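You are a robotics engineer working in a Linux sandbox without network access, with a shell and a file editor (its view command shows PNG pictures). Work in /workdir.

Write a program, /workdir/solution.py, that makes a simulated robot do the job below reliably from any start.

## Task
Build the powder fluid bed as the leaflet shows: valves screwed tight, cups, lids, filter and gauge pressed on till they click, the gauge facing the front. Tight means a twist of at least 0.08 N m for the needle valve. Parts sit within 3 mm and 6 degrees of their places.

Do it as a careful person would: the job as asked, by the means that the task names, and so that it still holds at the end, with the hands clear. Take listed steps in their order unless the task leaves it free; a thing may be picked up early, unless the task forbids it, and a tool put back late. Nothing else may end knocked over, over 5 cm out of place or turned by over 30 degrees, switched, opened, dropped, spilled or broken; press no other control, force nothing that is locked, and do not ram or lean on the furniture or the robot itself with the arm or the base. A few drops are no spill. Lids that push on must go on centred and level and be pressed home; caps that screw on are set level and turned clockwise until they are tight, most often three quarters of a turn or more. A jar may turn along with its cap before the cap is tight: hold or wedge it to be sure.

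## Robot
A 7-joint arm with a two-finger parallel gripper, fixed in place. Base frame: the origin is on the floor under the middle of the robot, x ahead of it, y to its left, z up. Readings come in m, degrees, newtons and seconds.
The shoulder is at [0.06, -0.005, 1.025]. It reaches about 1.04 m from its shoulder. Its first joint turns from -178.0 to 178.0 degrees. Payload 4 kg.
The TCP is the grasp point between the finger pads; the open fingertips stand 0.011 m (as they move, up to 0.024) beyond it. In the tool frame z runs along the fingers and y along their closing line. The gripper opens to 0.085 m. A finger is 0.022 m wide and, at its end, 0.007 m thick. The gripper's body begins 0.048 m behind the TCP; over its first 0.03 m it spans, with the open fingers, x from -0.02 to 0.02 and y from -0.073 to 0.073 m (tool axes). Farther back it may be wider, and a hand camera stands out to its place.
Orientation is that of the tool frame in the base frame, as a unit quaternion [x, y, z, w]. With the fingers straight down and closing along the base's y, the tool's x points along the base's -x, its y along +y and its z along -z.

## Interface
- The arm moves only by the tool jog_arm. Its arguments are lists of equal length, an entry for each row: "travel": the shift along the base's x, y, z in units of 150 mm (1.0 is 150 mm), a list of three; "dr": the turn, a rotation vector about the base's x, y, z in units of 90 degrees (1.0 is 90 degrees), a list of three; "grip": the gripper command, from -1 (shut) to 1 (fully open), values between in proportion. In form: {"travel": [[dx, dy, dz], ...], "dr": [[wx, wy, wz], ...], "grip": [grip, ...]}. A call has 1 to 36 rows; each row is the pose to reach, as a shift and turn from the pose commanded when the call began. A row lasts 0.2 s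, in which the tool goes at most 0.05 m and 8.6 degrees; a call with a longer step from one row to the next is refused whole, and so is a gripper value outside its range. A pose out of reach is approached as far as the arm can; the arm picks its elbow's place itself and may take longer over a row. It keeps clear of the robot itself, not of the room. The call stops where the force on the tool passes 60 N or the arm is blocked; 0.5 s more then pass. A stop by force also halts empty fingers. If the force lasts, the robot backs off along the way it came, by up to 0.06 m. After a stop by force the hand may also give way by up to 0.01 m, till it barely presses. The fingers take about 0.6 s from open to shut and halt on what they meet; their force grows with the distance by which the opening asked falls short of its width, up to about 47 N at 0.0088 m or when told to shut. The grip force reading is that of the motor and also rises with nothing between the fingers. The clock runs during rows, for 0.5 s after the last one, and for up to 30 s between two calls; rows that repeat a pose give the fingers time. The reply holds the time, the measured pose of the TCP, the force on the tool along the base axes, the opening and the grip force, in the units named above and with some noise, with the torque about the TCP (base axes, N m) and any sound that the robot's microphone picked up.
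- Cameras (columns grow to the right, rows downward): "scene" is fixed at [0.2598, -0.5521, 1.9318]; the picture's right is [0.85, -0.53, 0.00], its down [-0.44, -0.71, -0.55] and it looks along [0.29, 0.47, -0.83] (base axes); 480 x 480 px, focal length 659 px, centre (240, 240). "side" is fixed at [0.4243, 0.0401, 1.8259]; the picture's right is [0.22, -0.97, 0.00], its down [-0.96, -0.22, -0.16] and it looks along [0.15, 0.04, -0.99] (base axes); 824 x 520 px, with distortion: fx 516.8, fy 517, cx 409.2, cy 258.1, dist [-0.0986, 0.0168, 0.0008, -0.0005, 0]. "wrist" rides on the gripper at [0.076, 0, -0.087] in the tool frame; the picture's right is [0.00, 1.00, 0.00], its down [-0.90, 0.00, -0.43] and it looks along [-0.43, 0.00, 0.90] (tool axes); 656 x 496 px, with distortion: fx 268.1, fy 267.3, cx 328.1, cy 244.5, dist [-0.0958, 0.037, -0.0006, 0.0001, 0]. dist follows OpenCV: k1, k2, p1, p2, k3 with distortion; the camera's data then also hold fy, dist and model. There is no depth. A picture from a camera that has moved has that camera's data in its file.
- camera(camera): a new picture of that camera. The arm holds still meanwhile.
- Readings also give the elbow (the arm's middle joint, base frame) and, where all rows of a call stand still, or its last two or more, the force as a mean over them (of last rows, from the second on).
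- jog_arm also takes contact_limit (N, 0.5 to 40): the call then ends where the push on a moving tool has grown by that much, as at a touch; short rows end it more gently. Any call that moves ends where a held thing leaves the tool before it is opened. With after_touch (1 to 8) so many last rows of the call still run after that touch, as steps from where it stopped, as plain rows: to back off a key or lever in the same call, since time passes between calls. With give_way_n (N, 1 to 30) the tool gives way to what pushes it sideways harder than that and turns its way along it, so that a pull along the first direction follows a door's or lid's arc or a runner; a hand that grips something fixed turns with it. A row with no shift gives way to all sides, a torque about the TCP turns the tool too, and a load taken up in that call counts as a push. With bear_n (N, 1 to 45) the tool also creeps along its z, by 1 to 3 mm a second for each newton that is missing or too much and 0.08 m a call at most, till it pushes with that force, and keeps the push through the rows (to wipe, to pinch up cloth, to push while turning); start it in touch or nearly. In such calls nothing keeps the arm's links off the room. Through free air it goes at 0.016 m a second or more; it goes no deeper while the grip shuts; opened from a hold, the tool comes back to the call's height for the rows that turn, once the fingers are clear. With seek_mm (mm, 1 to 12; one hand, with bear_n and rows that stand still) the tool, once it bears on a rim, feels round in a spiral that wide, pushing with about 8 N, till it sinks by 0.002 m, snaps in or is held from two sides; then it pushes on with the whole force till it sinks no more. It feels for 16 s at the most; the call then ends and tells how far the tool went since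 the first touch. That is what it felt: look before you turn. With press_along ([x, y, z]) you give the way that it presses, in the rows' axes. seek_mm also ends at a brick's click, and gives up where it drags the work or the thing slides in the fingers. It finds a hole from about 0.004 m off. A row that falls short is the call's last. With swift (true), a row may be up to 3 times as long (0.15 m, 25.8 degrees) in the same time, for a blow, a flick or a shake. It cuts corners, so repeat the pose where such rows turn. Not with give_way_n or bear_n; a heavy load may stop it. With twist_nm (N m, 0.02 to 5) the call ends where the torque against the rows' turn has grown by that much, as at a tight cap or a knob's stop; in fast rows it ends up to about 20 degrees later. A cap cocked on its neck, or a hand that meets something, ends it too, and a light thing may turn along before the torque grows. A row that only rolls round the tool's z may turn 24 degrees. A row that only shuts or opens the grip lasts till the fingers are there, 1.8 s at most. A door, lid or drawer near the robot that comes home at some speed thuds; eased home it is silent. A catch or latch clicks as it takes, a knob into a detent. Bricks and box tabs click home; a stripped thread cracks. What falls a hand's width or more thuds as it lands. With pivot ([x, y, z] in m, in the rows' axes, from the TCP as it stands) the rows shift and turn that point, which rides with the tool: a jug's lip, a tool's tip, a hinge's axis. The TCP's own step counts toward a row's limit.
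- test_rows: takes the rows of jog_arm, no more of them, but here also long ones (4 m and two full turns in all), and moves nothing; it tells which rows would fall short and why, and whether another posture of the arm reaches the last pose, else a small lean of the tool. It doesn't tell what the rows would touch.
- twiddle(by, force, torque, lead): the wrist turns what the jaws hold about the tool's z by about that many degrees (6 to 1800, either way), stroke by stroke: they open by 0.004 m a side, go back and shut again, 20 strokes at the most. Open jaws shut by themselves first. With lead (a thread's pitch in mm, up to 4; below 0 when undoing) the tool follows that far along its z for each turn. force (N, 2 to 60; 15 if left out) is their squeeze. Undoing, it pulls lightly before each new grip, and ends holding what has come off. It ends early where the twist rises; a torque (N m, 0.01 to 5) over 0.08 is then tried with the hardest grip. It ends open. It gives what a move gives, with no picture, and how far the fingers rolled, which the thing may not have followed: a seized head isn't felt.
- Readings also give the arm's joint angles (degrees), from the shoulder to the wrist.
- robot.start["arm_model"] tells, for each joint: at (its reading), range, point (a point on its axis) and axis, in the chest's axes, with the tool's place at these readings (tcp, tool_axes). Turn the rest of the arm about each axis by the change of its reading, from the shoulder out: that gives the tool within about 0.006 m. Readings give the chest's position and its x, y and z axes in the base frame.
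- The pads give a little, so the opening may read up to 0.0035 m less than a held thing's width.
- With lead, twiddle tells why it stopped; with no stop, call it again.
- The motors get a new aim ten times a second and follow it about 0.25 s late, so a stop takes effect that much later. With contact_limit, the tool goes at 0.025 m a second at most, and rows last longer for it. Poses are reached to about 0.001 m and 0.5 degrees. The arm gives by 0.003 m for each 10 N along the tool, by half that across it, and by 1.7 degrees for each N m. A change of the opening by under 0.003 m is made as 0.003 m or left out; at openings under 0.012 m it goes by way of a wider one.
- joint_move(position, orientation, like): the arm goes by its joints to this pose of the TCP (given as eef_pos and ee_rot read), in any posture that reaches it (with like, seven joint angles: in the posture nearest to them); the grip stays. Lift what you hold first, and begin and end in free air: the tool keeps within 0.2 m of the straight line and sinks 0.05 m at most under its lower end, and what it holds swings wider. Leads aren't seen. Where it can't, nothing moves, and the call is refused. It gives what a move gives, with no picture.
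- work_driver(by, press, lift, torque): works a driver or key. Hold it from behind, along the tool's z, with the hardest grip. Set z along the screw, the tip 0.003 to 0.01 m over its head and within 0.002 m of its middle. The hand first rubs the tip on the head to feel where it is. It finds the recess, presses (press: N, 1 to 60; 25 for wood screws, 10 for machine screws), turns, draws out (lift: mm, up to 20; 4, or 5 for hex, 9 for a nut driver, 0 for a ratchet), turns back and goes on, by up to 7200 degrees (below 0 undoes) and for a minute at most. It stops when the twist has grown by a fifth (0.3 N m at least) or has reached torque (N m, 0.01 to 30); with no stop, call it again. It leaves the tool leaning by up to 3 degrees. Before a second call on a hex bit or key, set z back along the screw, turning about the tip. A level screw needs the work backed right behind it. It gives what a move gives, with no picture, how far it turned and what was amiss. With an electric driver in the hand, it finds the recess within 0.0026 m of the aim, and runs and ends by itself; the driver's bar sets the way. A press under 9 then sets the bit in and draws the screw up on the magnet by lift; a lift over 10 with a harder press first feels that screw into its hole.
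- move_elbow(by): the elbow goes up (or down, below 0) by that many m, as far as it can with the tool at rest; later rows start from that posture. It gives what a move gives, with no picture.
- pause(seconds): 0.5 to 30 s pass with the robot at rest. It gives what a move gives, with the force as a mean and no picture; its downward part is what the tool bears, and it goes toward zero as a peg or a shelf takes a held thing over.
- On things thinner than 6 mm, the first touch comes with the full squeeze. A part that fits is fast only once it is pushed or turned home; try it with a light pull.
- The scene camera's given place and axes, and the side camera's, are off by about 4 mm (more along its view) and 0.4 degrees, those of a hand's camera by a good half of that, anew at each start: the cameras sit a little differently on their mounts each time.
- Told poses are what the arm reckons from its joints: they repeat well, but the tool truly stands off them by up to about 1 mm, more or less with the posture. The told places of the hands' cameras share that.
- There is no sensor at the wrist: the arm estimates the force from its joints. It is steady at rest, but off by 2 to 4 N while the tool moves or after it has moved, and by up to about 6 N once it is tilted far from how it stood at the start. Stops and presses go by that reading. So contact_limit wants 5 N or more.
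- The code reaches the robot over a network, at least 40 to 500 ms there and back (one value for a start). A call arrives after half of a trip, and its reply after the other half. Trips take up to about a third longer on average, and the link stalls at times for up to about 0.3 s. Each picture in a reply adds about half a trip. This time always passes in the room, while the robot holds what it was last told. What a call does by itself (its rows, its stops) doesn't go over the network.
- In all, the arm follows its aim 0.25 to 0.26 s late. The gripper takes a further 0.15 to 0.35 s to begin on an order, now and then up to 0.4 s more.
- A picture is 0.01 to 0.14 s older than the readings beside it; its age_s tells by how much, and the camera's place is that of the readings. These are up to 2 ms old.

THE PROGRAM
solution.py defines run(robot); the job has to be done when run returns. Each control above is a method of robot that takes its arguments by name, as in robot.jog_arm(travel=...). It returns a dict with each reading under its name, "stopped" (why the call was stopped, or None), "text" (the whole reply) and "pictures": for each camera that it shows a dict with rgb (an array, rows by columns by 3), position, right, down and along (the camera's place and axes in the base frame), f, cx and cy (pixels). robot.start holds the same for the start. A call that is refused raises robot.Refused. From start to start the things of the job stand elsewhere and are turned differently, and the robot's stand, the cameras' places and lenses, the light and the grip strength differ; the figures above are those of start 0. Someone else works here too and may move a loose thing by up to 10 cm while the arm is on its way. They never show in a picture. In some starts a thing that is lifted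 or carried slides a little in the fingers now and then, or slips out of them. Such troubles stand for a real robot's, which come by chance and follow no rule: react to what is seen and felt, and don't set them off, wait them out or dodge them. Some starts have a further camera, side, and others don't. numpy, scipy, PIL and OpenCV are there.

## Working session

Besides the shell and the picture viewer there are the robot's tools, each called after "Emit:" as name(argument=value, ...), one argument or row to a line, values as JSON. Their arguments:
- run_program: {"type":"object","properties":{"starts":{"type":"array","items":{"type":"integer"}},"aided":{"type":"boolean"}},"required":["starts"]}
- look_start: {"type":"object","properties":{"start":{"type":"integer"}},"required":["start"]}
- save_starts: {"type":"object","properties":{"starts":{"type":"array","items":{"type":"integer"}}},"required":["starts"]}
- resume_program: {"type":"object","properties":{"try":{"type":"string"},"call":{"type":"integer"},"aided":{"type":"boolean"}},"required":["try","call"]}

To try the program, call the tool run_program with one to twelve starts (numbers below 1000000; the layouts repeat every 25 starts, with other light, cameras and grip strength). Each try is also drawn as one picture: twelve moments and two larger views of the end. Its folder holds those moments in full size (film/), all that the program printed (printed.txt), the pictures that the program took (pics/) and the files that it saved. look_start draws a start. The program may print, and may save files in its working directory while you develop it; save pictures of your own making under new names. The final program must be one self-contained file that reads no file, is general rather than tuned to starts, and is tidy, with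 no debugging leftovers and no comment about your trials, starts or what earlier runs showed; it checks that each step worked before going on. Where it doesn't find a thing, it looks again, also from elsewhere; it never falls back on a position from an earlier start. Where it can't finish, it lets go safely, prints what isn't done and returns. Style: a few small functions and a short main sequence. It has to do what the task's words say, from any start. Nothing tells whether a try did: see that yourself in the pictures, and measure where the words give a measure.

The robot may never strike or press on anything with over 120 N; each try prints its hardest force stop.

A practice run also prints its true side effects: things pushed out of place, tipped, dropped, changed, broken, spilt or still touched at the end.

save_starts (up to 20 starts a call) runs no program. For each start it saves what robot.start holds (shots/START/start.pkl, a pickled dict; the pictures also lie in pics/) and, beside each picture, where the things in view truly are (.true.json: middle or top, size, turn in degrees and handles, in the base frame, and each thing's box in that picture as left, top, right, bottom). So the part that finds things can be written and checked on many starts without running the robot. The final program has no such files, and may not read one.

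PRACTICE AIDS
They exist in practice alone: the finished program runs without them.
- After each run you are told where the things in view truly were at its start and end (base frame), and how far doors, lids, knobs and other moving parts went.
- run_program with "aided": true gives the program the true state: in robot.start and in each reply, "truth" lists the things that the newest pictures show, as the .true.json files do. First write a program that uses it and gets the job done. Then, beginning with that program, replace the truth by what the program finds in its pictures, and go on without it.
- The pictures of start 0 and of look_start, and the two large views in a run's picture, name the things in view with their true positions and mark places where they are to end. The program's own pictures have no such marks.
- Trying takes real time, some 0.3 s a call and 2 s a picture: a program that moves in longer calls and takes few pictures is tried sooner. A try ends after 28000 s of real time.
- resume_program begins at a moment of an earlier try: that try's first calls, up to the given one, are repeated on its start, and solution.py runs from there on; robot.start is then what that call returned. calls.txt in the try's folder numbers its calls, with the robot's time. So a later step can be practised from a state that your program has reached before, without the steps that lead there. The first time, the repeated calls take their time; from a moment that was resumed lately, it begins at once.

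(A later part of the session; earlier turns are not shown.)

```bash
cd /workdir; cat src/a_head.py src/b_shapes.py src/c_models.py src/d_view.py
```

```text
"""Builds the powder fluid bed: valves, discs, cups, lids, then filter and gauge."""
import copy
import itertools
import re
from contextlib import suppress
from dataclasses import dataclass, replace
from functools import lru_cache

import cv2
import numpy as np
from scipy.spatial.transform import Rotation

MM = 0.001
X, Y, Z = np.eye(3)


# ---------------------------------------------------------------- poses (4 x 4 matrices)

def unit(v):
    return np.asarray(v, float) / np.maximum(np.linalg.norm(v, axis=-1, keepdims=True), 1e-12)


def dist(a, b=0.0):
    return np.linalg.norm(np.asarray(a, float) - b, axis=-1)


def angle(a, b):
    return np.degrees(np.arccos(np.clip(np.sum(unit(a) * unit(b), axis=-1), -1, 1)))


def pose(position=(0, 0, 0), axes=np.eye(3)):
    result = np.eye(4)
    result[:3, :3], result[:3, 3] = axes, position
    return result


def spin(axis, degrees):
    return pose(axes=Rotation.from_rotvec(unit(axis) * degrees, degrees=True).as_matrix())


def inverse(frame):
    return pose(-frame[:3, :3].T @ frame[:3, 3], frame[:3, :3].T)


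def apply(frame, points):
    return np.asarray(points, float) @ frame[:3, :3].T + frame[:3, 3]


def shifted(frame, by):
    return pose(by) @ frame


def rotation_between(start, end):
    return Rotation.from_matrix(end[:3, :3] @ start[:3, :3].T).as_rotvec(degrees=True)


def nudged(frame, step, about):
    """The frame shifted by step[:3] and turned by step[3:] (radians) about a point."""
    turned = pose(about + step[:3], Rotation.from_rotvec(step[3:]).as_matrix())
    return turned @ pose(-about) @ frame


# ---------------------------------------------------------------- shapes

class Round:
    """A solid of revolution. Its profile runs from the bottom round the outside to the top,
    as (radius, height, colour) in mm; a colour is that of the band that ends at its point."""
    CELL, MARGIN = 0.25 * MM, 16 * MM

    def __init__(self, profile, frame=np.eye(4)):
        self.frame, self.back = frame, inverse(frame)
        self.corners = np.array([point[:2] for point in profile], float) * MM
        self.colours = [point[2] for point in profile[1:]]
        self.normals = unit(np.diff(self.corners, axis=0)[:, ::-1] * [1, -1])
        self.table = self._tabulate()

    def _tabulate(self):
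        self.low = np.array([0, self.corners[:, 1].min() - self.MARGIN])
        high = self.corners.max(0) + self.MARGIN
        grid = np.stack(np.meshgrid(*(np.arange(a, b, self.CELL) for a, b in zip(self.low, high)),
                                    indexing="ij"), -1)
        gap, inside = np.inf, False
        for a, b in zip(self.corners, self.corners[1:]):
            share = np.clip((grid - a) @ (b - a) / dist(b, a) ** 2, 0, 1)
            gap = np.minimum(gap, dist(grid, a + share[..., None] * (b - a)))
            if a[1] != b[1]:
                crossing = a[0] + (grid[..., 1] - a[1]) * (b[0] - a[0]) / (b[1] - a[1])
                inside ^= ((a[1] > grid[..., 1]) != (b[1] > grid[..., 1])) & (grid[..., 0] < crossing)
        return np.where(inside, -gap, gap)

    def moved(self, frame):
        twin = copy.copy(self)
        twin.frame, twin.back = frame @ self.frame, inverse(frame @ self.frame)
        return twin

    def distance(self, points):
        local = apply(self.back, points)
        cell = np.stack([np.hypot(local[..., 0], local[..., 1]), local[..., 2] - self.low[1]]) / self.CELL
        row, column = (np.clip(c + 0.5, 0, n - 1).astype(int) for c, n in zip(cell, self.table.shape))
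        beyond = np.maximum(np.hypot(cell[0] - row, cell[1] - column) - 1, 0) * self.CELL
        return self.table[row, column] + beyond

    def _at(self, radius, height, turn):
        """Vectors with these radial and axial parts at these angles, in the shape's axes."""
        parts = np.broadcast_arrays(radius * np.cos(turn), radius * np.sin(turn), height)
        return np.stack(parts, -1) @ self.frame[:3, :3].T

    def skin(self, spacing):
        """Yields points, normals and colour for each band."""
        for a, b, normal, colour in zip(self.corners, self.corners[1:], self.normals, self.colours):
            rings = max(1, round(dist(a, b) / spacing))
            for k in range(rings):
                spot = a + (b - a) * (k + 0.5) / rings
                count = max(3, round(2 * np.pi * spot[0] * dist(a, b) / rings / spacing ** 2))
                turn = np.arange(count) * 2 * np.pi / count + k
                yield self._at(*spot, turn) + self.frame[:3, 3], self._at(*normal, turn), colour

    def outline(self, eye, spacing):
        """Yields the edges that face the eye: points, tangents, and for either side of them
        a direction into the surface and its colour (None where the surface turns away)."""
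        local = apply(self.back, eye)
        origin = self.frame[:3, 3]
        for k, (corner, normal, colour) in enumerate(zip(self.corners, self.normals, self.colours)):
            along = self.corners[k + 1] - corner
            if corner[0] > 0 and k > 0:
                count = max(8, round(2 * np.pi * corner[0] / spacing))
                turn = np.arange(count) * 2 * np.pi / count
                points = self._at(*corner, turn) + origin
                before, after = (np.sum(self._at(*n, turn) * unit(eye - points), -1) > 0.03
                                 for n in (self.normals[k - 1], normal))
                convex = self.normals[k - 1] @ along < 0
                crease = self.colours[k - 1] != colour or self.normals[k - 1] @ normal < 0.6
                rows = ((before & after & crease, along, colour, self.colours[k - 1]),
                        (after & ~before & convex, along, colour, None),
                        (before & ~after & convex, self.corners[k - 1] - corner, self.colours[k - 1], None))
                for chosen, inward, inner, outer in rows:
                    if chosen.any():
                        at = turn[chosen]
                        yield points[chosen], self._at(1, 0, at + np.pi / 2), self._at(*unit(inward), at), inner, outer
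            if normal[0] > 0.1:
                cosine = (normal @ corner - normal[1] * local[2]) / (normal[0] * np.hypot(*local[:2]) + 1e-9)
                count = round(dist(along) / spacing)
                if abs(cosine) < 1 and count:
                    spots = corner + along * ((np.arange(count) + 0.5) / count)[:, None]
                    for side in (-1, 1):
                        turn = np.full(count, np.arctan2(local[1], local[0]) + side * np.arccos(cosine))
                        yield (self._at(*spots.T, turn) + origin, self._at(*unit(along), turn),
                               self._at(-1, 0, turn), colour, None)


class Block:
    """An upright box between two corners, given in mm. Its colour is that of its top."""

    def __init__(self, low, high, colour=None):
        self.low, self.high, self.colour = np.array(low) * MM, np.array(high) * MM, colour

    def distance(self, points):
        over = np.maximum(self.low - points, points - self.high)
        return dist(np.maximum(over, 0)) + np.minimum(over.max(-1), 0)

    def entry(self, eye, rays):
        """How far each ray goes until it enters the box."""
        ends = (np.array([self.low, self.high])[:, None] - eye) / (rays + 1e-12)
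        near, far = ends.min(0).max(-1), ends.max(0).min(-1)
        return np.where((0 < near) & (near < far), near, np.inf)

    def skin(self, spacing):
        ticks = [np.linspace(a, b, 2 + int((b - a) / spacing)) for a, b in zip(self.low, self.high)]
        grid = np.stack(np.meshgrid(*ticks), -1).reshape(-1, 3)
        for axis, (end, sign) in itertools.product(range(3), ((self.low, -1), (self.high, 1))):
            points = grid[np.isclose(grid[:, axis], end[axis])]
            yield points, np.tile(sign * np.eye(3)[axis], (len(points), 1)), self.colour

    def outline(self, eye, spacing):
        for axis, (end, sign) in itertools.product(range(2), ((self.low, 1), (self.high, -1))):
            ticks = np.arange(self.low[1 - axis] + spacing, self.high[1 - axis], 3 * spacing)
            points = np.tile(self.high, (len(ticks), 1))
            points[:, axis], points[:, 1 - axis] = end[axis], ticks
            tangent, inward = (np.tile(v, (len(ticks), 1)) for v in (np.eye(3)[1 - axis], sign * np.eye(3)[axis]))
            if self.colour and len(ticks):
                yield points, tangent, inward, self.colour, None


class Shape:
    """A rigid thing made of solids, in a frame of its own."""

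    def __init__(self, *solids, spacing=2.5 * MM):
        self.solids, self.spacing = solids, spacing
        bands = [band for solid in solids for band in solid.skin(spacing)]
        points, normals = (np.vstack([band[k] for band in bands]) for k in range(2))
        colours = np.concatenate([[band[2]] * len(band[0]) for band in bands])
        bare = self.distance(points + MM * normals) > 0.3 * MM
        self.points, self.normals, self.colours = points[bare], normals[bare], colours[bare]
        self.middle = (self.points.min(0) + self.points.max(0)) / 2
        self.radius = dist(self.points, self.middle).max() + MM

    def distance(self, points):
        return np.min([solid.distance(points) for solid in self.solids], axis=0)

    def hides(self, points, eye, margin=-0.3 * MM):
        """Which of the points this shape hides from the eye (both in the shape's frame)."""
        rays, hidden = unit(eye - points), np.zeros(len(points), bool)
        depth, alive = np.full(len(points), 0.8 * MM), np.arange(len(points))
        while len(alive):
            gap = self.distance(points[alive] + depth[alive, None] * rays[alive])
            hidden[alive] = gap < margin
            depth[alive] += np.maximum(gap, 1.2 * MM)
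            limit = np.minimum(dist(points[alive], self.middle) + self.radius, dist(points[alive], eye) - 25 * MM)
            alive = alive[~hidden[alive] & (depth[alive] < limit)]
        return hidden

    def outline(self, eye):
        edges = [edge for solid in self.solids for edge in solid.outline(eye, self.spacing)]
        arrays = [np.vstack([edge[k] for edge in edges]) for k in range(3)]
        arrays += [np.concatenate([[edge[k]] * len(edge[0]) for edge in edges]) for k in (3, 4)]
        seen = ~self.hides(arrays[0], eye)
        return [array[seen] for array in arrays]


# ---------------------------------------------------------------- the kit and the hand, in mm

HUES = ("purple", "orange", "green")
SOCKETS = {hue: (x, 30) for hue, x in zip(HUES, (-55, 30, 115))}
VALVE_PORTS = [(x, -40) for x, _ in SOCKETS.values()]
PORTS = {"filter": (-128, -35), "gauge": (-128, 35)}
RACK_HOLES = [(-45, 80), (45, 80), (-60, -68), (0, -68), (60, -68)]
PEDESTALS = [(-66, -68), (0, -68), (66, -68)]
BOARD_TOP, RACK_TOP, PEDESTAL_TOP, PORT_TOP, STEM = 12, 27, 18, 38, 12


def at(spot, height=0):
    return pose(np.array([*spot, height]) * MM)


def turned(colour, *corners):
    return [(radius, height, colour) for radius, height in corners]


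def cup_shape(hue):
    return Shape(Round(turned("white", (21.5, 0), (25.5, 0), (25.5, 26), (24.6, 29.4)) + turned(hue, (24.6, 63.3))
                       + turned("white", (24.6, 72), (20.7, 72))
                       + turned("hollow", (20.7, 27), (15.5, 25), (15.5, 22), (21.5, 22), (21.5, 0))))


def base_shape():
    sockets = [Round(turned(hue, (0, 24), (27, 24), (27, 34), (20.6, 34))
                     + turned("grey", (20.6, 50), (18.2, 50), (18.2, 46), (3.9, 46))
                     + turned("black", (0, 46)), at(spot)) for hue, spot in SOCKETS.items()]
    ports = [Round(turned("brass", (0, 24), (9, 24), (9, 38), (4.9, 38), (4.2, 36.7))
                   + turned("hollow", (4.2, 25), (0, 25)), at(spot)) for spot in VALVE_PORTS + list(PORTS.values())]
    return Shape(Block((-160, -70, 0), (160, 70, 24)), *sockets, *ports, spacing=3.5 * MM)


def rack_hole(spot):
    return Round(turned("wood", (0, 20), (6, 20), (6, RACK_TOP + 0.4), (4.2, RACK_TOP + 0.4))
                 + turned("hollow", (0, RACK_TOP + 0.4)), at(spot))


def board_shape(*solids):
    return Shape(Block((-100, -110, 0), (100, 110, BOARD_TOP), "wood"),
                 Block((-45, -106, 0), (45, -92, BOARD_TOP + 0.5), "paper"), *solids, spacing=4 * MM)


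SHAPES = {
    "valve": Shape(Round(turned("brass", (0, 0), (1.6, 0), (3.4, 2.5), (3.4, 12), (7, 12), (7, 20))
                         + turned("black", (12.6, 20), (12.6, 33), (11.8, 34), (0, 34))), spacing=1.5 * MM),
    "disc": Shape(Round(turned("cream", (0, 0), (16.6, 0), (16.6, 9.8), (0, 9.8))), spacing=2 * MM),
    "filter": Shape(Round(turned("brass", (0, 0), (2.7, 0), (3.6, 1.2), (3.6, 12), (6.8, 12), (6.8, 18))
                          + turned("blue", (12, 18), (13.75, 20.3), (13.75, 52.8), (12, 55), (3.2, 55))
                          + turned("brass", (3.2, 60), (2.2, 67), (0, 67))), spacing=2 * MM),
    "gauge": Shape(Round(turned("brass", (0, 0), (2.6, 0), (3.4, 1.2), (3.4, 12), (6.6, 12), (6.6, 17.5),
                                (4.8, 17.5), (4.8, 27), (0, 27))),
                   Round(turned("black", (0, -10), (19.7, -10), (19.7, 10), (18.1, 10)) + turned("dial", (0, 10)),
                         at((0, 0), 45) @ spin(X, 90)), spacing=2 * MM),
    **{f"{hue} cup": cup_shape(hue) for hue in HUES},
    **{f"{hue} lid": Shape(Round(turned(hue, (0, 0), (19.5, 0), (19.5, 6), (25.75, 6), (25.75, 11.6),
                                        (8.6, 11.6), (8.6, 26.2), (0, 26.2)))) for hue in HUES},
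    "base": base_shape(),
    "rack board": board_shape(*(Block((-85, y - 11, 0), (85, y + 11, RACK_TOP), "wood") for y in (-68, 80)),
                              *map(rack_hole, RACK_HOLES)),
    "cup board": board_shape(*(Round(turned("wood", (0, 0), (12, 0), (12, PEDESTAL_TOP), (0, PEDESTAL_TOP)), at(spot))
                               for spot in PEDESTALS)),
    "leaflet": Shape(Block((-210, 0, -3), (210, 292, 0), "paper"), spacing=10 * MM),
}


def fingertip(opening):
    """How far the fingertips stand beyond the TCP."""
    return np.sqrt(0.0575 ** 2 - (opening / 2 - 0.0055) ** 2) - 0.0330


@lru_cache(maxsize=None)
def hand_shape(opening_mm):
    half, tip = opening_mm / 2, fingertip(opening_mm * MM) / MM
    finger = [((-11, half, tip - 37.5), (11, half + 7.3, tip)),
              ((-8, half + 4, tip - 40), (8, half + 11, tip - 10)),
              ((-8, half + 4, tip - 44), (8, half + 15, tip - 26)),
              ((-18, half + 2, tip - 60), (18, half + 16, tip - 38)),
              ((-14, half + 2, tip - 60), (14, half + 32, tip - 44))]
    mirrored = [((a, -e, c), (d, -b, f)) for (a, b, c), (d, e, f) in finger]
    body = [((-20, -73, -100), (20, 73, -49)), ((-37, -38, -145), (37, 38, -72)),
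            ((-62, -20, -135), (-30, 20, -88)), ((60, -18, -122), (106, 18, -76)),
            ((30, -50, -178), (88, 50, -140)), ((-46, -46, -330), (46, 46, -145))]
    return Shape(*(Block(*corners) for corners in finger + mirrored + body), spacing=6 * MM)


# ---------------------------------------------------------------- pictures

TABLE = 0.74
ANY_HUE = (-9, 369)
COLOURS = {  # ranges of hue, saturation and brightness, with the grey of the table as 1
    "purple": ((245, 295), (0.28, 9), (0.3, 9)),
    "orange": ((8, 28), (0.48, 9), (0.5, 9)),
    "green": ((65, 115), (0.35, 9), (0.25, 9)),
    "blue": ((205, 235), (0.33, 9), (0.3, 9)),
    "brass": ((32, 52), (0.48, 9), (0.3, 9)),
    "wood": ((28, 41), (0.33, 0.55), (0.6, 2.2)),
    "cream": ((36, 56), (0.22, 0.335), (1.1, 9)),
    "white": ((10, 70), (0.035, 0.21), (0.6, 9)),
    "paper": ((10, 70), (0.045, 0.2), (1.0, 9)),
    "dial": (ANY_HUE, (-9, 0.24), (0.9, 9)),
    "glare": (ANY_HUE, (-9, 0.07), (1.4, 9)),
    "black": (ANY_HUE, (-9, 0.3), (-9, 0.7)),
    "grey": (ANY_HUE, (-9, 0.12), (0.55, 1.5)),
}
SOFTNESS = (4, 0.04, 0.15)
GLOSS = 0.38  # black plastic that mirrors the light looks grey


class View:
    """A picture of the hand camera. The mount is the measured correction of its told place."""

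    def __init__(self, picture, tool, opening, mount, cast=None):
        self.told = pose(picture["position"], np.column_stack([picture[k] for k in ("right", "down", "along")]))
        self.lens = np.array([[picture["f"], 0, picture["cx"]], [0, picture.get("fy", picture["f"]), picture["cy"]],
                              [0, 0, 1]])
        self.distortion = np.array(picture.get("dist", np.zeros(5)), float)
        self.rgb, self.tool = picture["rgb"], tool
        self.size = np.array(self.rgb.shape[1::-1])
        self.remount(mount)
        self.hand_depth = self._hand_depth(opening)
        self.balance(cast)

    @property
    def grid(self):
        return np.stack(np.meshgrid(*(np.arange(1.5, n, 4) for n in self.size)), -1)

    @property
    def free(self):
        return np.isinf(self.hand_depth)

    def remount(self, mount):
        self.frame = self.told @ mount
        self.eye = self.frame[:3, 3]

    def _hand_depth(self, opening):
        rays, eye = self.rays(self.grid) @ self.tool[:3, :3], apply(inverse(self.tool), self.eye)
        depth = np.min([block.entry(eye, rays) for block in hand_shape(round(opening / MM)).solids], axis=0)
        depth = cv2.erode(np.minimum(depth, 9).astype(np.float32).reshape(self.grid.shape[:2]), np.ones((3, 3)))
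        return cv2.resize(np.where(depth < 9, depth, np.inf), tuple(self.size), interpolation=cv2.INTER_NEAREST)

    def cover(self, points):
        """Counts what these points span as a part of the hand."""
        cv2.fillConvexPoly(self.hand_depth, cv2.convexHull(self.project(points).round().astype(np.int32)), 0)
        self.hand_depth = cv2.erode(self.hand_depth, np.ones((7, 7)))

    def balance(self, cast):
        """Evens out colour cast and brightness, so that the table is a neutral 1."""
        smooth, self.layers = cv2.GaussianBlur(self.rgb.astype(np.float32), (0, 0), 0.7), {}
        grid = self.grid.reshape(-1, 2).astype(int)
        free = self.free[grid[:, 1], grid[:, 0]]
        middle = free & np.all(np.abs(self.on_level(grid, TABLE)[:, :2] - [0.67, 0]) < [0.2, 0.55], -1)
        pixels = smooth[tuple(grid[middle if middle.sum() > 1000 else free].T[::-1])]
        self.cast = np.ones(3) if cast is None else cast
        for limit in (0.25, 0.1) if cast is None else (0.1,):
            even = pixels / self.cast
            saturation = 1 - even.min(1) / (even.max(1) + 1e-6)
            plain = (saturation <= max(limit, np.percentile(saturation, 5))) & (even.max(1) > 0.4 * np.median(even))
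            grey = np.median(pixels[plain], axis=0)
            self.cast = grey / grey.mean() if cast is None else cast
        self.even = (smooth / (self.cast * grey.mean())).astype(np.float32)
        self.hsv = cv2.cvtColor(self.even, cv2.COLOR_RGB2HSV)
        self.hsv[..., 1] *= np.minimum(self.hsv[..., 2] / 0.6, 1)

    def layer(self, colour):
        """How much each pixel has this colour, from 0 to 1."""
        if colour not in self.layers:
            result = np.ones(self.hsv.shape[:2], np.float32)
            for channel, (low, high), soft in zip(cv2.split(self.hsv), COLOURS[colour], SOFTNESS):
                result *= np.clip(0.5 + np.minimum(channel - low, high - channel) / soft, 0, 1)
            self.layers[colour] = np.maximum(result, GLOSS * self.layer("grey")) if colour == "black" else result
        return self.layers[colour]

    def project(self, points, frame=None):
        local = apply(inverse(self.frame if frame is None else frame), points)
        flat = np.clip(local[..., :2] / np.maximum(local[..., 2:], 1e-4), -1.7, 1.7)
        k1, k2, p1, p2, k3 = self.distortion
        square = np.sum(flat ** 2, -1, keepdims=True)
        bent = flat * (1 + square * (k1 + square * (k2 + square * k3)) + 2 * (flat @ [p2, p1])[..., None])
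        return (bent + square * [p2, p1]) * np.diag(self.lens)[:2] + self.lens[:2, 2]

    def rays(self, pixels):
        flat = cv2.undistortPoints(np.reshape(pixels, (-1, 1, 2)).astype(float), self.lens, self.distortion)[:, 0]
        return unit(np.column_stack([flat, np.ones(len(flat))])) @ self.frame[:3, :3].T

    def on_level(self, pixels, height):
        rays = self.rays(pixels)
        return self.eye + rays * (height - self.eye[2]) / np.minimum(rays[:, 2:], -1e-3)

    def sees(self, points, others=()):
        pixels = self.project(points)
        seen = np.all((pixels > 4) & (pixels < self.size - 5), -1) & ((points - self.eye) @ self.frame[:3, 2] > 0)
        column, row = np.clip(pixels, 0, self.size - 1).astype(int).T
        seen &= dist(points, self.eye) < self.hand_depth[row, column]
        for thing in others:
            if seen.any():
                rays, offset = unit(points - self.eye), thing.middle - self.eye
                near = np.flatnonzero(seen & (dist(np.cross(rays, offset)) < thing.shape.radius))
                back = inverse(thing.frame)
                seen[near] = ~thing.shape.hides(apply(back, points[near]), apply(back, self.eye))
        return seen


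def sample(image, pixels):
    flat = np.asarray(pixels, np.float32).reshape(len(pixels), -1, 2)
    return cv2.remap(image, flat, None, cv2.INTER_LINEAR).reshape(*pixels.shape[:-1], *image.shape[2:])
```

```bash
cd /workdir; cat src/g_arm.py src/h_scene.py
```

```text
# ---------------------------------------------------------------- the arm

SHOULDER = np.array([0.06, 0, 1.025])
UPPER_ARM, FOREARM, WRIST_TO_TCP = 0.4208, 0.3144, 0.3095
FULL_OPENING = 0.085


def outward(point):
    return unit((point - SHOULDER) * [1, 1, 0])


def unrolled_x(position, pointing):
    """The tool's x axis at zero roll, with the camera on the side away from the robot."""
    out = outward(position - WRIST_TO_TCP * pointing)
    return unit(out - np.sum(out * pointing, -1, keepdims=True) / (1.000001 - pointing[..., 2:]) * (pointing - Z))


def hand_pose(position, pointing, roll=0.0):
    x = apply(spin(pointing, roll), unrolled_x(position, pointing))
    return pose(position, np.column_stack([x, np.cross(pointing, x), pointing]))


def leaning(position, lean, roll=0.0):
    """A hand pose that points down, leaning away from the robot by so many degrees."""
    return hand_pose(np.asarray(position), unit(np.tan(np.radians(lean)) * outward(position) - Z), roll)


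def roll_of(tools):
    x = unrolled_x(tools[..., :3, 3], tools[..., :3, 2])
    return np.degrees(np.arctan2(-np.sum(x * tools[..., :3, 1], -1), np.sum(x * tools[..., :3, 0], -1)))


def strain(tools):
    """How near the arm comes to its limits of reach, bend and roll: 0 at ease, 1 at a limit."""
    pointing = tools[..., :3, 2]
    wrist = tools[..., :3, 3] - WRIST_TO_TCP * pointing - SHOULDER
    reach, toward = dist(wrist)[..., None], unit(wrist)
    along = np.minimum((UPPER_ARM ** 2 - FOREARM ** 2 + reach ** 2) / (2 * reach), UPPER_ARM)
    elbow = along * toward + np.sqrt(UPPER_ARM ** 2 - along ** 2) * unit(Z - toward[..., 2:] * toward)
    loads = [(reach[..., 0] - 0.67) / 0.054, (0.33 - reach[..., 0]) / 0.06,
             (angle(wrist - elbow, pointing) - 90) / 18, (np.abs(roll_of(tools)) - 110) / 48]
    return np.maximum(np.max(loads, axis=0), 0)


def between(start, end, step=0.04, turn=7.5):
    """Poses from one to another, never rolling through the wrist's stop."""
    rolls, pointing = (roll_of(start), roll_of(end)), (start[:3, 2], end[:3, 2])
    count = 1 + int(max(dist(end[:3, 3], start[:3, 3]) / step, np.hypot(angle(*pointing), rolls[1] - rolls[0]) / turn))
    while True:
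        tools = [hand_pose(start[:3, 3] + share * (end - start)[:3, 3],
                           unit(pointing[0] + share * (pointing[1] - pointing[0])), np.interp(share, (0, 1), rolls))
                 for share in np.linspace(0, 1, count + 1)]
        if all(dist(rotation_between(a, b)) < turn for a, b in zip(tools, tools[1:])):
            return tools[1:]
        count += 1


class Arm:
    """The robot's controls. The tool is its pose as told last, the aim its pose as commanded."""

    def __init__(self, robot):
        self.robot, self.snaps, self.opening = robot, 0, FULL_OPENING
        self.note(robot.start)

    def note(self, reply):
        self.aim = self.tool = pose(reply["eef_pos"], Rotation.from_quat(reply["ee_rot"]).as_matrix())
        self.width = reply["width"]
        self.snaps += len(re.findall(r"heard:.*(snap|click)", reply["text"]))
        return not reply.get("stopped")

    def jog(self, shifts, turns=None, **options):
        """Runs rows of shifts in m and turns in degrees; tells whether nothing stopped them."""
        shifts = np.array(shifts, float)
        turns = np.zeros_like(shifts) if turns is None else np.array(turns, float)
        grip = float(np.clip(2 * self.opening / FULL_OPENING - 1, -1, 1))
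        aim = nudged(self.aim, np.r_[shifts[-1], np.radians(turns[-1])], self.aim[:3, 3])
        free = self.note(self.robot.jog_arm(travel=(shifts / 0.15).tolist(), dr=(turns / 90).tolist(),
                                            grip=[grip] * len(shifts), **options))
        miss = np.r_[(self.tool - aim)[:3, 3], np.radians(rotation_between(aim, self.tool))]
        if free and dist(miss[:3]) < 2 * MM and dist(miss[3:]) < np.radians(1):
            self.aim = nudged(aim, 0.3 * miss, aim[:3, 3])
        return free

    def follow(self, tools):
        for first in range(0, len(tools), 24):
            rows = tools[first:first + 24]
            if not self.jog([(row - self.aim)[:3, 3] for row in rows], [rotation_between(self.aim, row) for row in rows]):
                return False
            if dist(self.tool[:3, 3], rows[-1][:3, 3]) > 8 * MM or dist(rotation_between(self.tool, rows[-1])) > 4:
                return False
        return True

    def shift(self, by, step=0.015, **options):
        return self.jog(np.linspace(0, by, 2 + int(dist(by) / step))[1:], **options)

    def feel(self, by):
        """Shifts slowly until the tool touches something; tells whether the way was free."""
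        return self.shift(by, step=max(4 * MM, dist(by) / 34), contact_limit=6)

    def grip(self, opening):
        self.opening = opening
        self.jog(np.zeros((2, 3)))

    def bear_down(self, newtons, **options):
        self.jog(np.zeros((10, 3)), bear_n=newtons, press_along=[0, 0, -1], **(options or {"give_way_n": 3}))

    def unwind(self):
        """Goes to a plain posture, elbow up, high over the middle of the table."""
        goal = leaning([0.52, 0, 1.05], 0)
        try:
            self.note(self.robot.joint_move(position=goal[:3, 3].tolist(), like=[0, 20, 0, 82, 0, 78, 0],
                                            orientation=Rotation.from_matrix(goal[:3, :3]).as_quat().tolist()))
        except self.robot.Refused:
            self.follow(between(self.aim, goal))


# ---------------------------------------------------------------- keeping track of the table

KIT = (["base", "leaflet", "rack board", "cup board", "filter", "gauge"] + 3 * ["valve", "disc"]
       + [f"{hue} {kind}" for hue in HUES for kind in ("cup", "lid")])
HEADROOM = 16 * MM


class Mishap(Exception):
    """A move did not go as planned."""


@dataclass
class Hold:
    """A pose of the tool in a part's frame, and the width between the fingers there."""
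    grasp: np.ndarray
    width: float
    cost: float = 0.0


def survey_poses(roll):
    rings = ((0.58, 30, range(44, -45, -22)), (0.47, 12, range(-44, 45, 22)))
    return [leaning(apply(spin(Z, bearing), radius * X) + [SHOULDER[0], 0, 1.03], lean, roll)
            for radius, lean, bearings in rings for bearing in bearings]


def vantage(spot, distance, roll):
    """A hand pose that points at a spot, as steeply as the arm's reach allows."""
    pointings = [leaning(spot, lean)[:3, 2] for lean in range(0, 55, 5)]
    tools = [hand_pose(spot - distance * pointing, pointing, roll) for pointing in pointings]
    return next((tool for tool in tools if strain(tool) < 0.6), tools[-1])


def levelled(thing):
    """The thing's frame, set exactly upright if it is nearly so."""
    axis = thing.frame[:3, 2]
    if thing.kind == "disc" and axis[2] < -0.5:
        return thing.frame @ pose(2 * thing.shape.middle) @ INVERTED
    return nudged(thing.frame, np.r_[0, 0, 0, np.cross(axis, Z)], thing.middle) if angle(axis, Z) < 7 else thing.frame


def corners_of(shape):
    return np.array([corner for block in shape.solids for corner in itertools.product(*zip(block.low, block.high))])


class Scene:
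    """What is known of the things on the table, kept up to date with the hand camera."""

    def __init__(self, arm):
        self.arm, self.things = arm, [Thing(name) for name in KIT]
        self.base, self.leaflet, self.rack = self.things[:3]
        self.mount, self.cast = np.eye(4), None
        self.held, self.hold, self.origin = None, None, None
        self.last_seen = []

    def others(self, thing=None):
        return [other for other in self.things if other.frame is not None and other not in (thing, self.held)]

    def missing(self):
        return [thing for thing in self.things if thing.frame is None]

    def lose(self, thing):
        self.last_seen.append(np.r_[thing.middle[:2], TABLE])
        thing.frame, thing.views = None, ()

    def raised(self, tool):
        """The pose lifted until hand and load clear all things, and drawn back from the leaflet and into reach."""
        points = corners_of(hand_shape(round(self.arm.width / MM)))
        if self.held:
            points = np.vstack([points, apply(inverse(self.hold.grasp), self.held.shape.points[::10])])
        tops = [thing.skin[:, 2].max() for thing in self.others(self.leaflet)] + [TABLE + 0.085]
        tool = shifted(tool, Z * max(0, max(tops) + HEADROOM - apply(tool, points)[:, 2].min()))
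        for _ in range(40):
            clear = self.leaflet.frame is None or apply(inverse(self.leaflet.frame) @ tool, points)[:, 2].min() > 0.012
            beside = not clear and self.leaflet.distance(apply(tool, points)).min() > 0.05
            if (clear or beside) and dist(apply(tool, -WRIST_TO_TCP * Z), SHOULDER) < 0.72:
                break
            tool = shifted(tool, -4 * MM * outward(tool[:3, 3]))
        return tool

    def go(self, *poses):
        rows = [row for start, end in zip((self.arm.aim,) + poses, poses) for row in between(start, end)]
        if not self.arm.follow(rows):
            raise Mishap("the arm was stopped on its way")
        if self.held and abs(self.arm.width - self.hold.width) > 6 * MM:
            raise Mishap(f"the {self.held.name} slipped from the fingers")

    def rise(self):
        self.go(self.raised(self.arm.aim))

    def travel(self, goal):
        """Goes up, across over everything, and down to the goal."""
        start = self.raised(self.arm.aim)
        self.go(start, *map(self.raised, between(start, self.raised(goal), step=0.03, turn=7)), goal)

    def picture(self):
        picture = self.arm.robot.camera(camera="wrist")["pictures"]["wrist"]
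        view = View(picture, self.arm.tool, self.arm.width, self.mount, self.cast)
        if self.held:
            self.measure_hold(view)
            view.cover(self.held.skin)
        return view

    def picture_from(self, tool):
        self.travel(self.raised(tool))
        return self.picture()

    def measure_hold(self, view):
        """Finds how the held part sits between the fingers, where it may have slid down or swung."""
        expected, best = view.tool @ inverse(self.hold.grasp), (-1, None)
        freedom, pads = play((1, 0.4, 1), (0.4, 1, 0.4), view.tool[:3, :3]), view.tool[:3, 3]
        for swing, slide in itertools.product((0, 1, -1, 2, -2), (0, 1, 2, -1)):
            step = np.r_[-4 * MM * slide * Z, np.radians(9 * swing) * view.tool[:3, 1]]
            trial = self.held.at(nudged(expected, step, pads))
            fit(trial, [view], (), freedom, WIDE + FINE[2:])
            edges, colours, _ = agreement(trial, [view], ())
            merit = edges + 0.5 * colours - 0.03 * abs(slide) - 0.08 * abs(swing)
            best = max(best, (merit, trial.frame), key=lambda entry: entry[0])
            if edges > 0.75 and colours > 0.6:
                break
        self.held.frame = best[1]
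        self.hold = replace(self.hold, grasp=inverse(self.held.frame) @ view.tool)

    def track(self, thing, view):
        """Follows a thing in a new picture; tells how far it has moved."""
        others = self.others(thing)
        if dist(thing.middle, view.eye) > 0.25 + 2 * thing.shape.radius or not view.sees(thing.skin[::20]).any():
            return 0
        if agreement(thing, [view], others)[2] < (0.6 if thing.small else 0.4):
            return 0
        trial = thing.at(thing.frame)
        fit(trial, [view], others, play((3, 3, 0.01), (0.01, 0.01, 5 if thing.small else 1)))
        edges, colours, _ = agreement(trial, [view], others)
        if edges < (0.5 if thing.small else 0.35) or colours < 0.25:
            self.lose(thing)
            return np.inf
        moved = dist(trial.skin[::20], thing.skin[::20]).max() if not thing.small else dist(trial.middle, thing.middle)
        if moved > 2.5 * MM:
            thing.frame, thing.views = trial.frame, ()
        thing.views = (view,) + thing.views[:3]
        return moved

    def look(self, focus):
        """Takes a picture and measures one thing closely; tells whether all things are where they were."""
        view = self.picture()
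        moved = [self.track(thing, view) for thing in self.others()]
        if focus and focus.frame is not None:
            self.measure(focus, view)
        return max(moved, default=0) < 6 * MM

    def measure(self, thing, view):
        if thing.small:
            tilt = LOOKS[thing.kind].tilt / 2
            fit(thing, {view, *thing.views}, self.others(thing), play(2, (tilt, tilt, 5)), FINE)
            thing.frame = levelled(thing)
        else:
            thing.frame = shifted(levelled(thing), Z * (TABLE - thing.frame[2, 3]))
            fit(thing, [view], self.others(thing), play((2, 2, 0.7), (0.1, 0.1, 1)), FINE)

    def find(self):
        """Searches for what is missing: around where it was last seen, then all over the table."""
        rounds = [[vantage(spot, 0.24, roll) for roll in (-70, 0, 70)] for spot in self.last_seen[:1]]
        for poses in rounds + [survey_poses(0), survey_poses(60)]:
            if self.missing():
                self.search([self.picture_from(tool) for tool in poses])
        self.last_seen = []

    def search(self, views):
        missing = self.missing()
        search(missing, views, self.others())
        for thing in missing:
            if thing.frame is not None and thing.small:
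                skin = thing.skin
                gap = min([skin[:, 2].min() - TABLE] + [other.distance(skin).min() for other in self.others(thing)])
                thing.frame = shifted(levelled(thing), -gap * Z * (gap > 2.5 * MM))
                self.measure(thing, thing.views[0])

    def survey(self):
        """Finds the base, calibrates the camera on it, and finds everything else."""
        for roll in (0, 60, -60):
            views = [self.picture_from(tool) for tool in survey_poses(roll)]
            self.cast = np.median([view.cast for view in views], axis=0)
            for view in views:
                view.balance(self.cast)
            search([self.base, self.leaflet], views, [])
            if self.base.frame is not None:
                close = [self.picture_from(vantage(self.base.middle, 0.13, turn)) for turn in (110, 0, -110)]
                self.mount = calibrated_mount(self.base, close + list(self.base.views))
                for view in views:
                    view.remount(self.mount)
                self.search(views + close)
                return self.find()

    def attach(self, part, seat):
        """Makes a mounted part a piece of the base."""
        solids = self.base.shape.solids + tuple(solid.moved(seat) for solid in part.shape.solids)
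        self.base.shape = Shape(*solids, spacing=3 * MM)
        self.things.remove(part)
```

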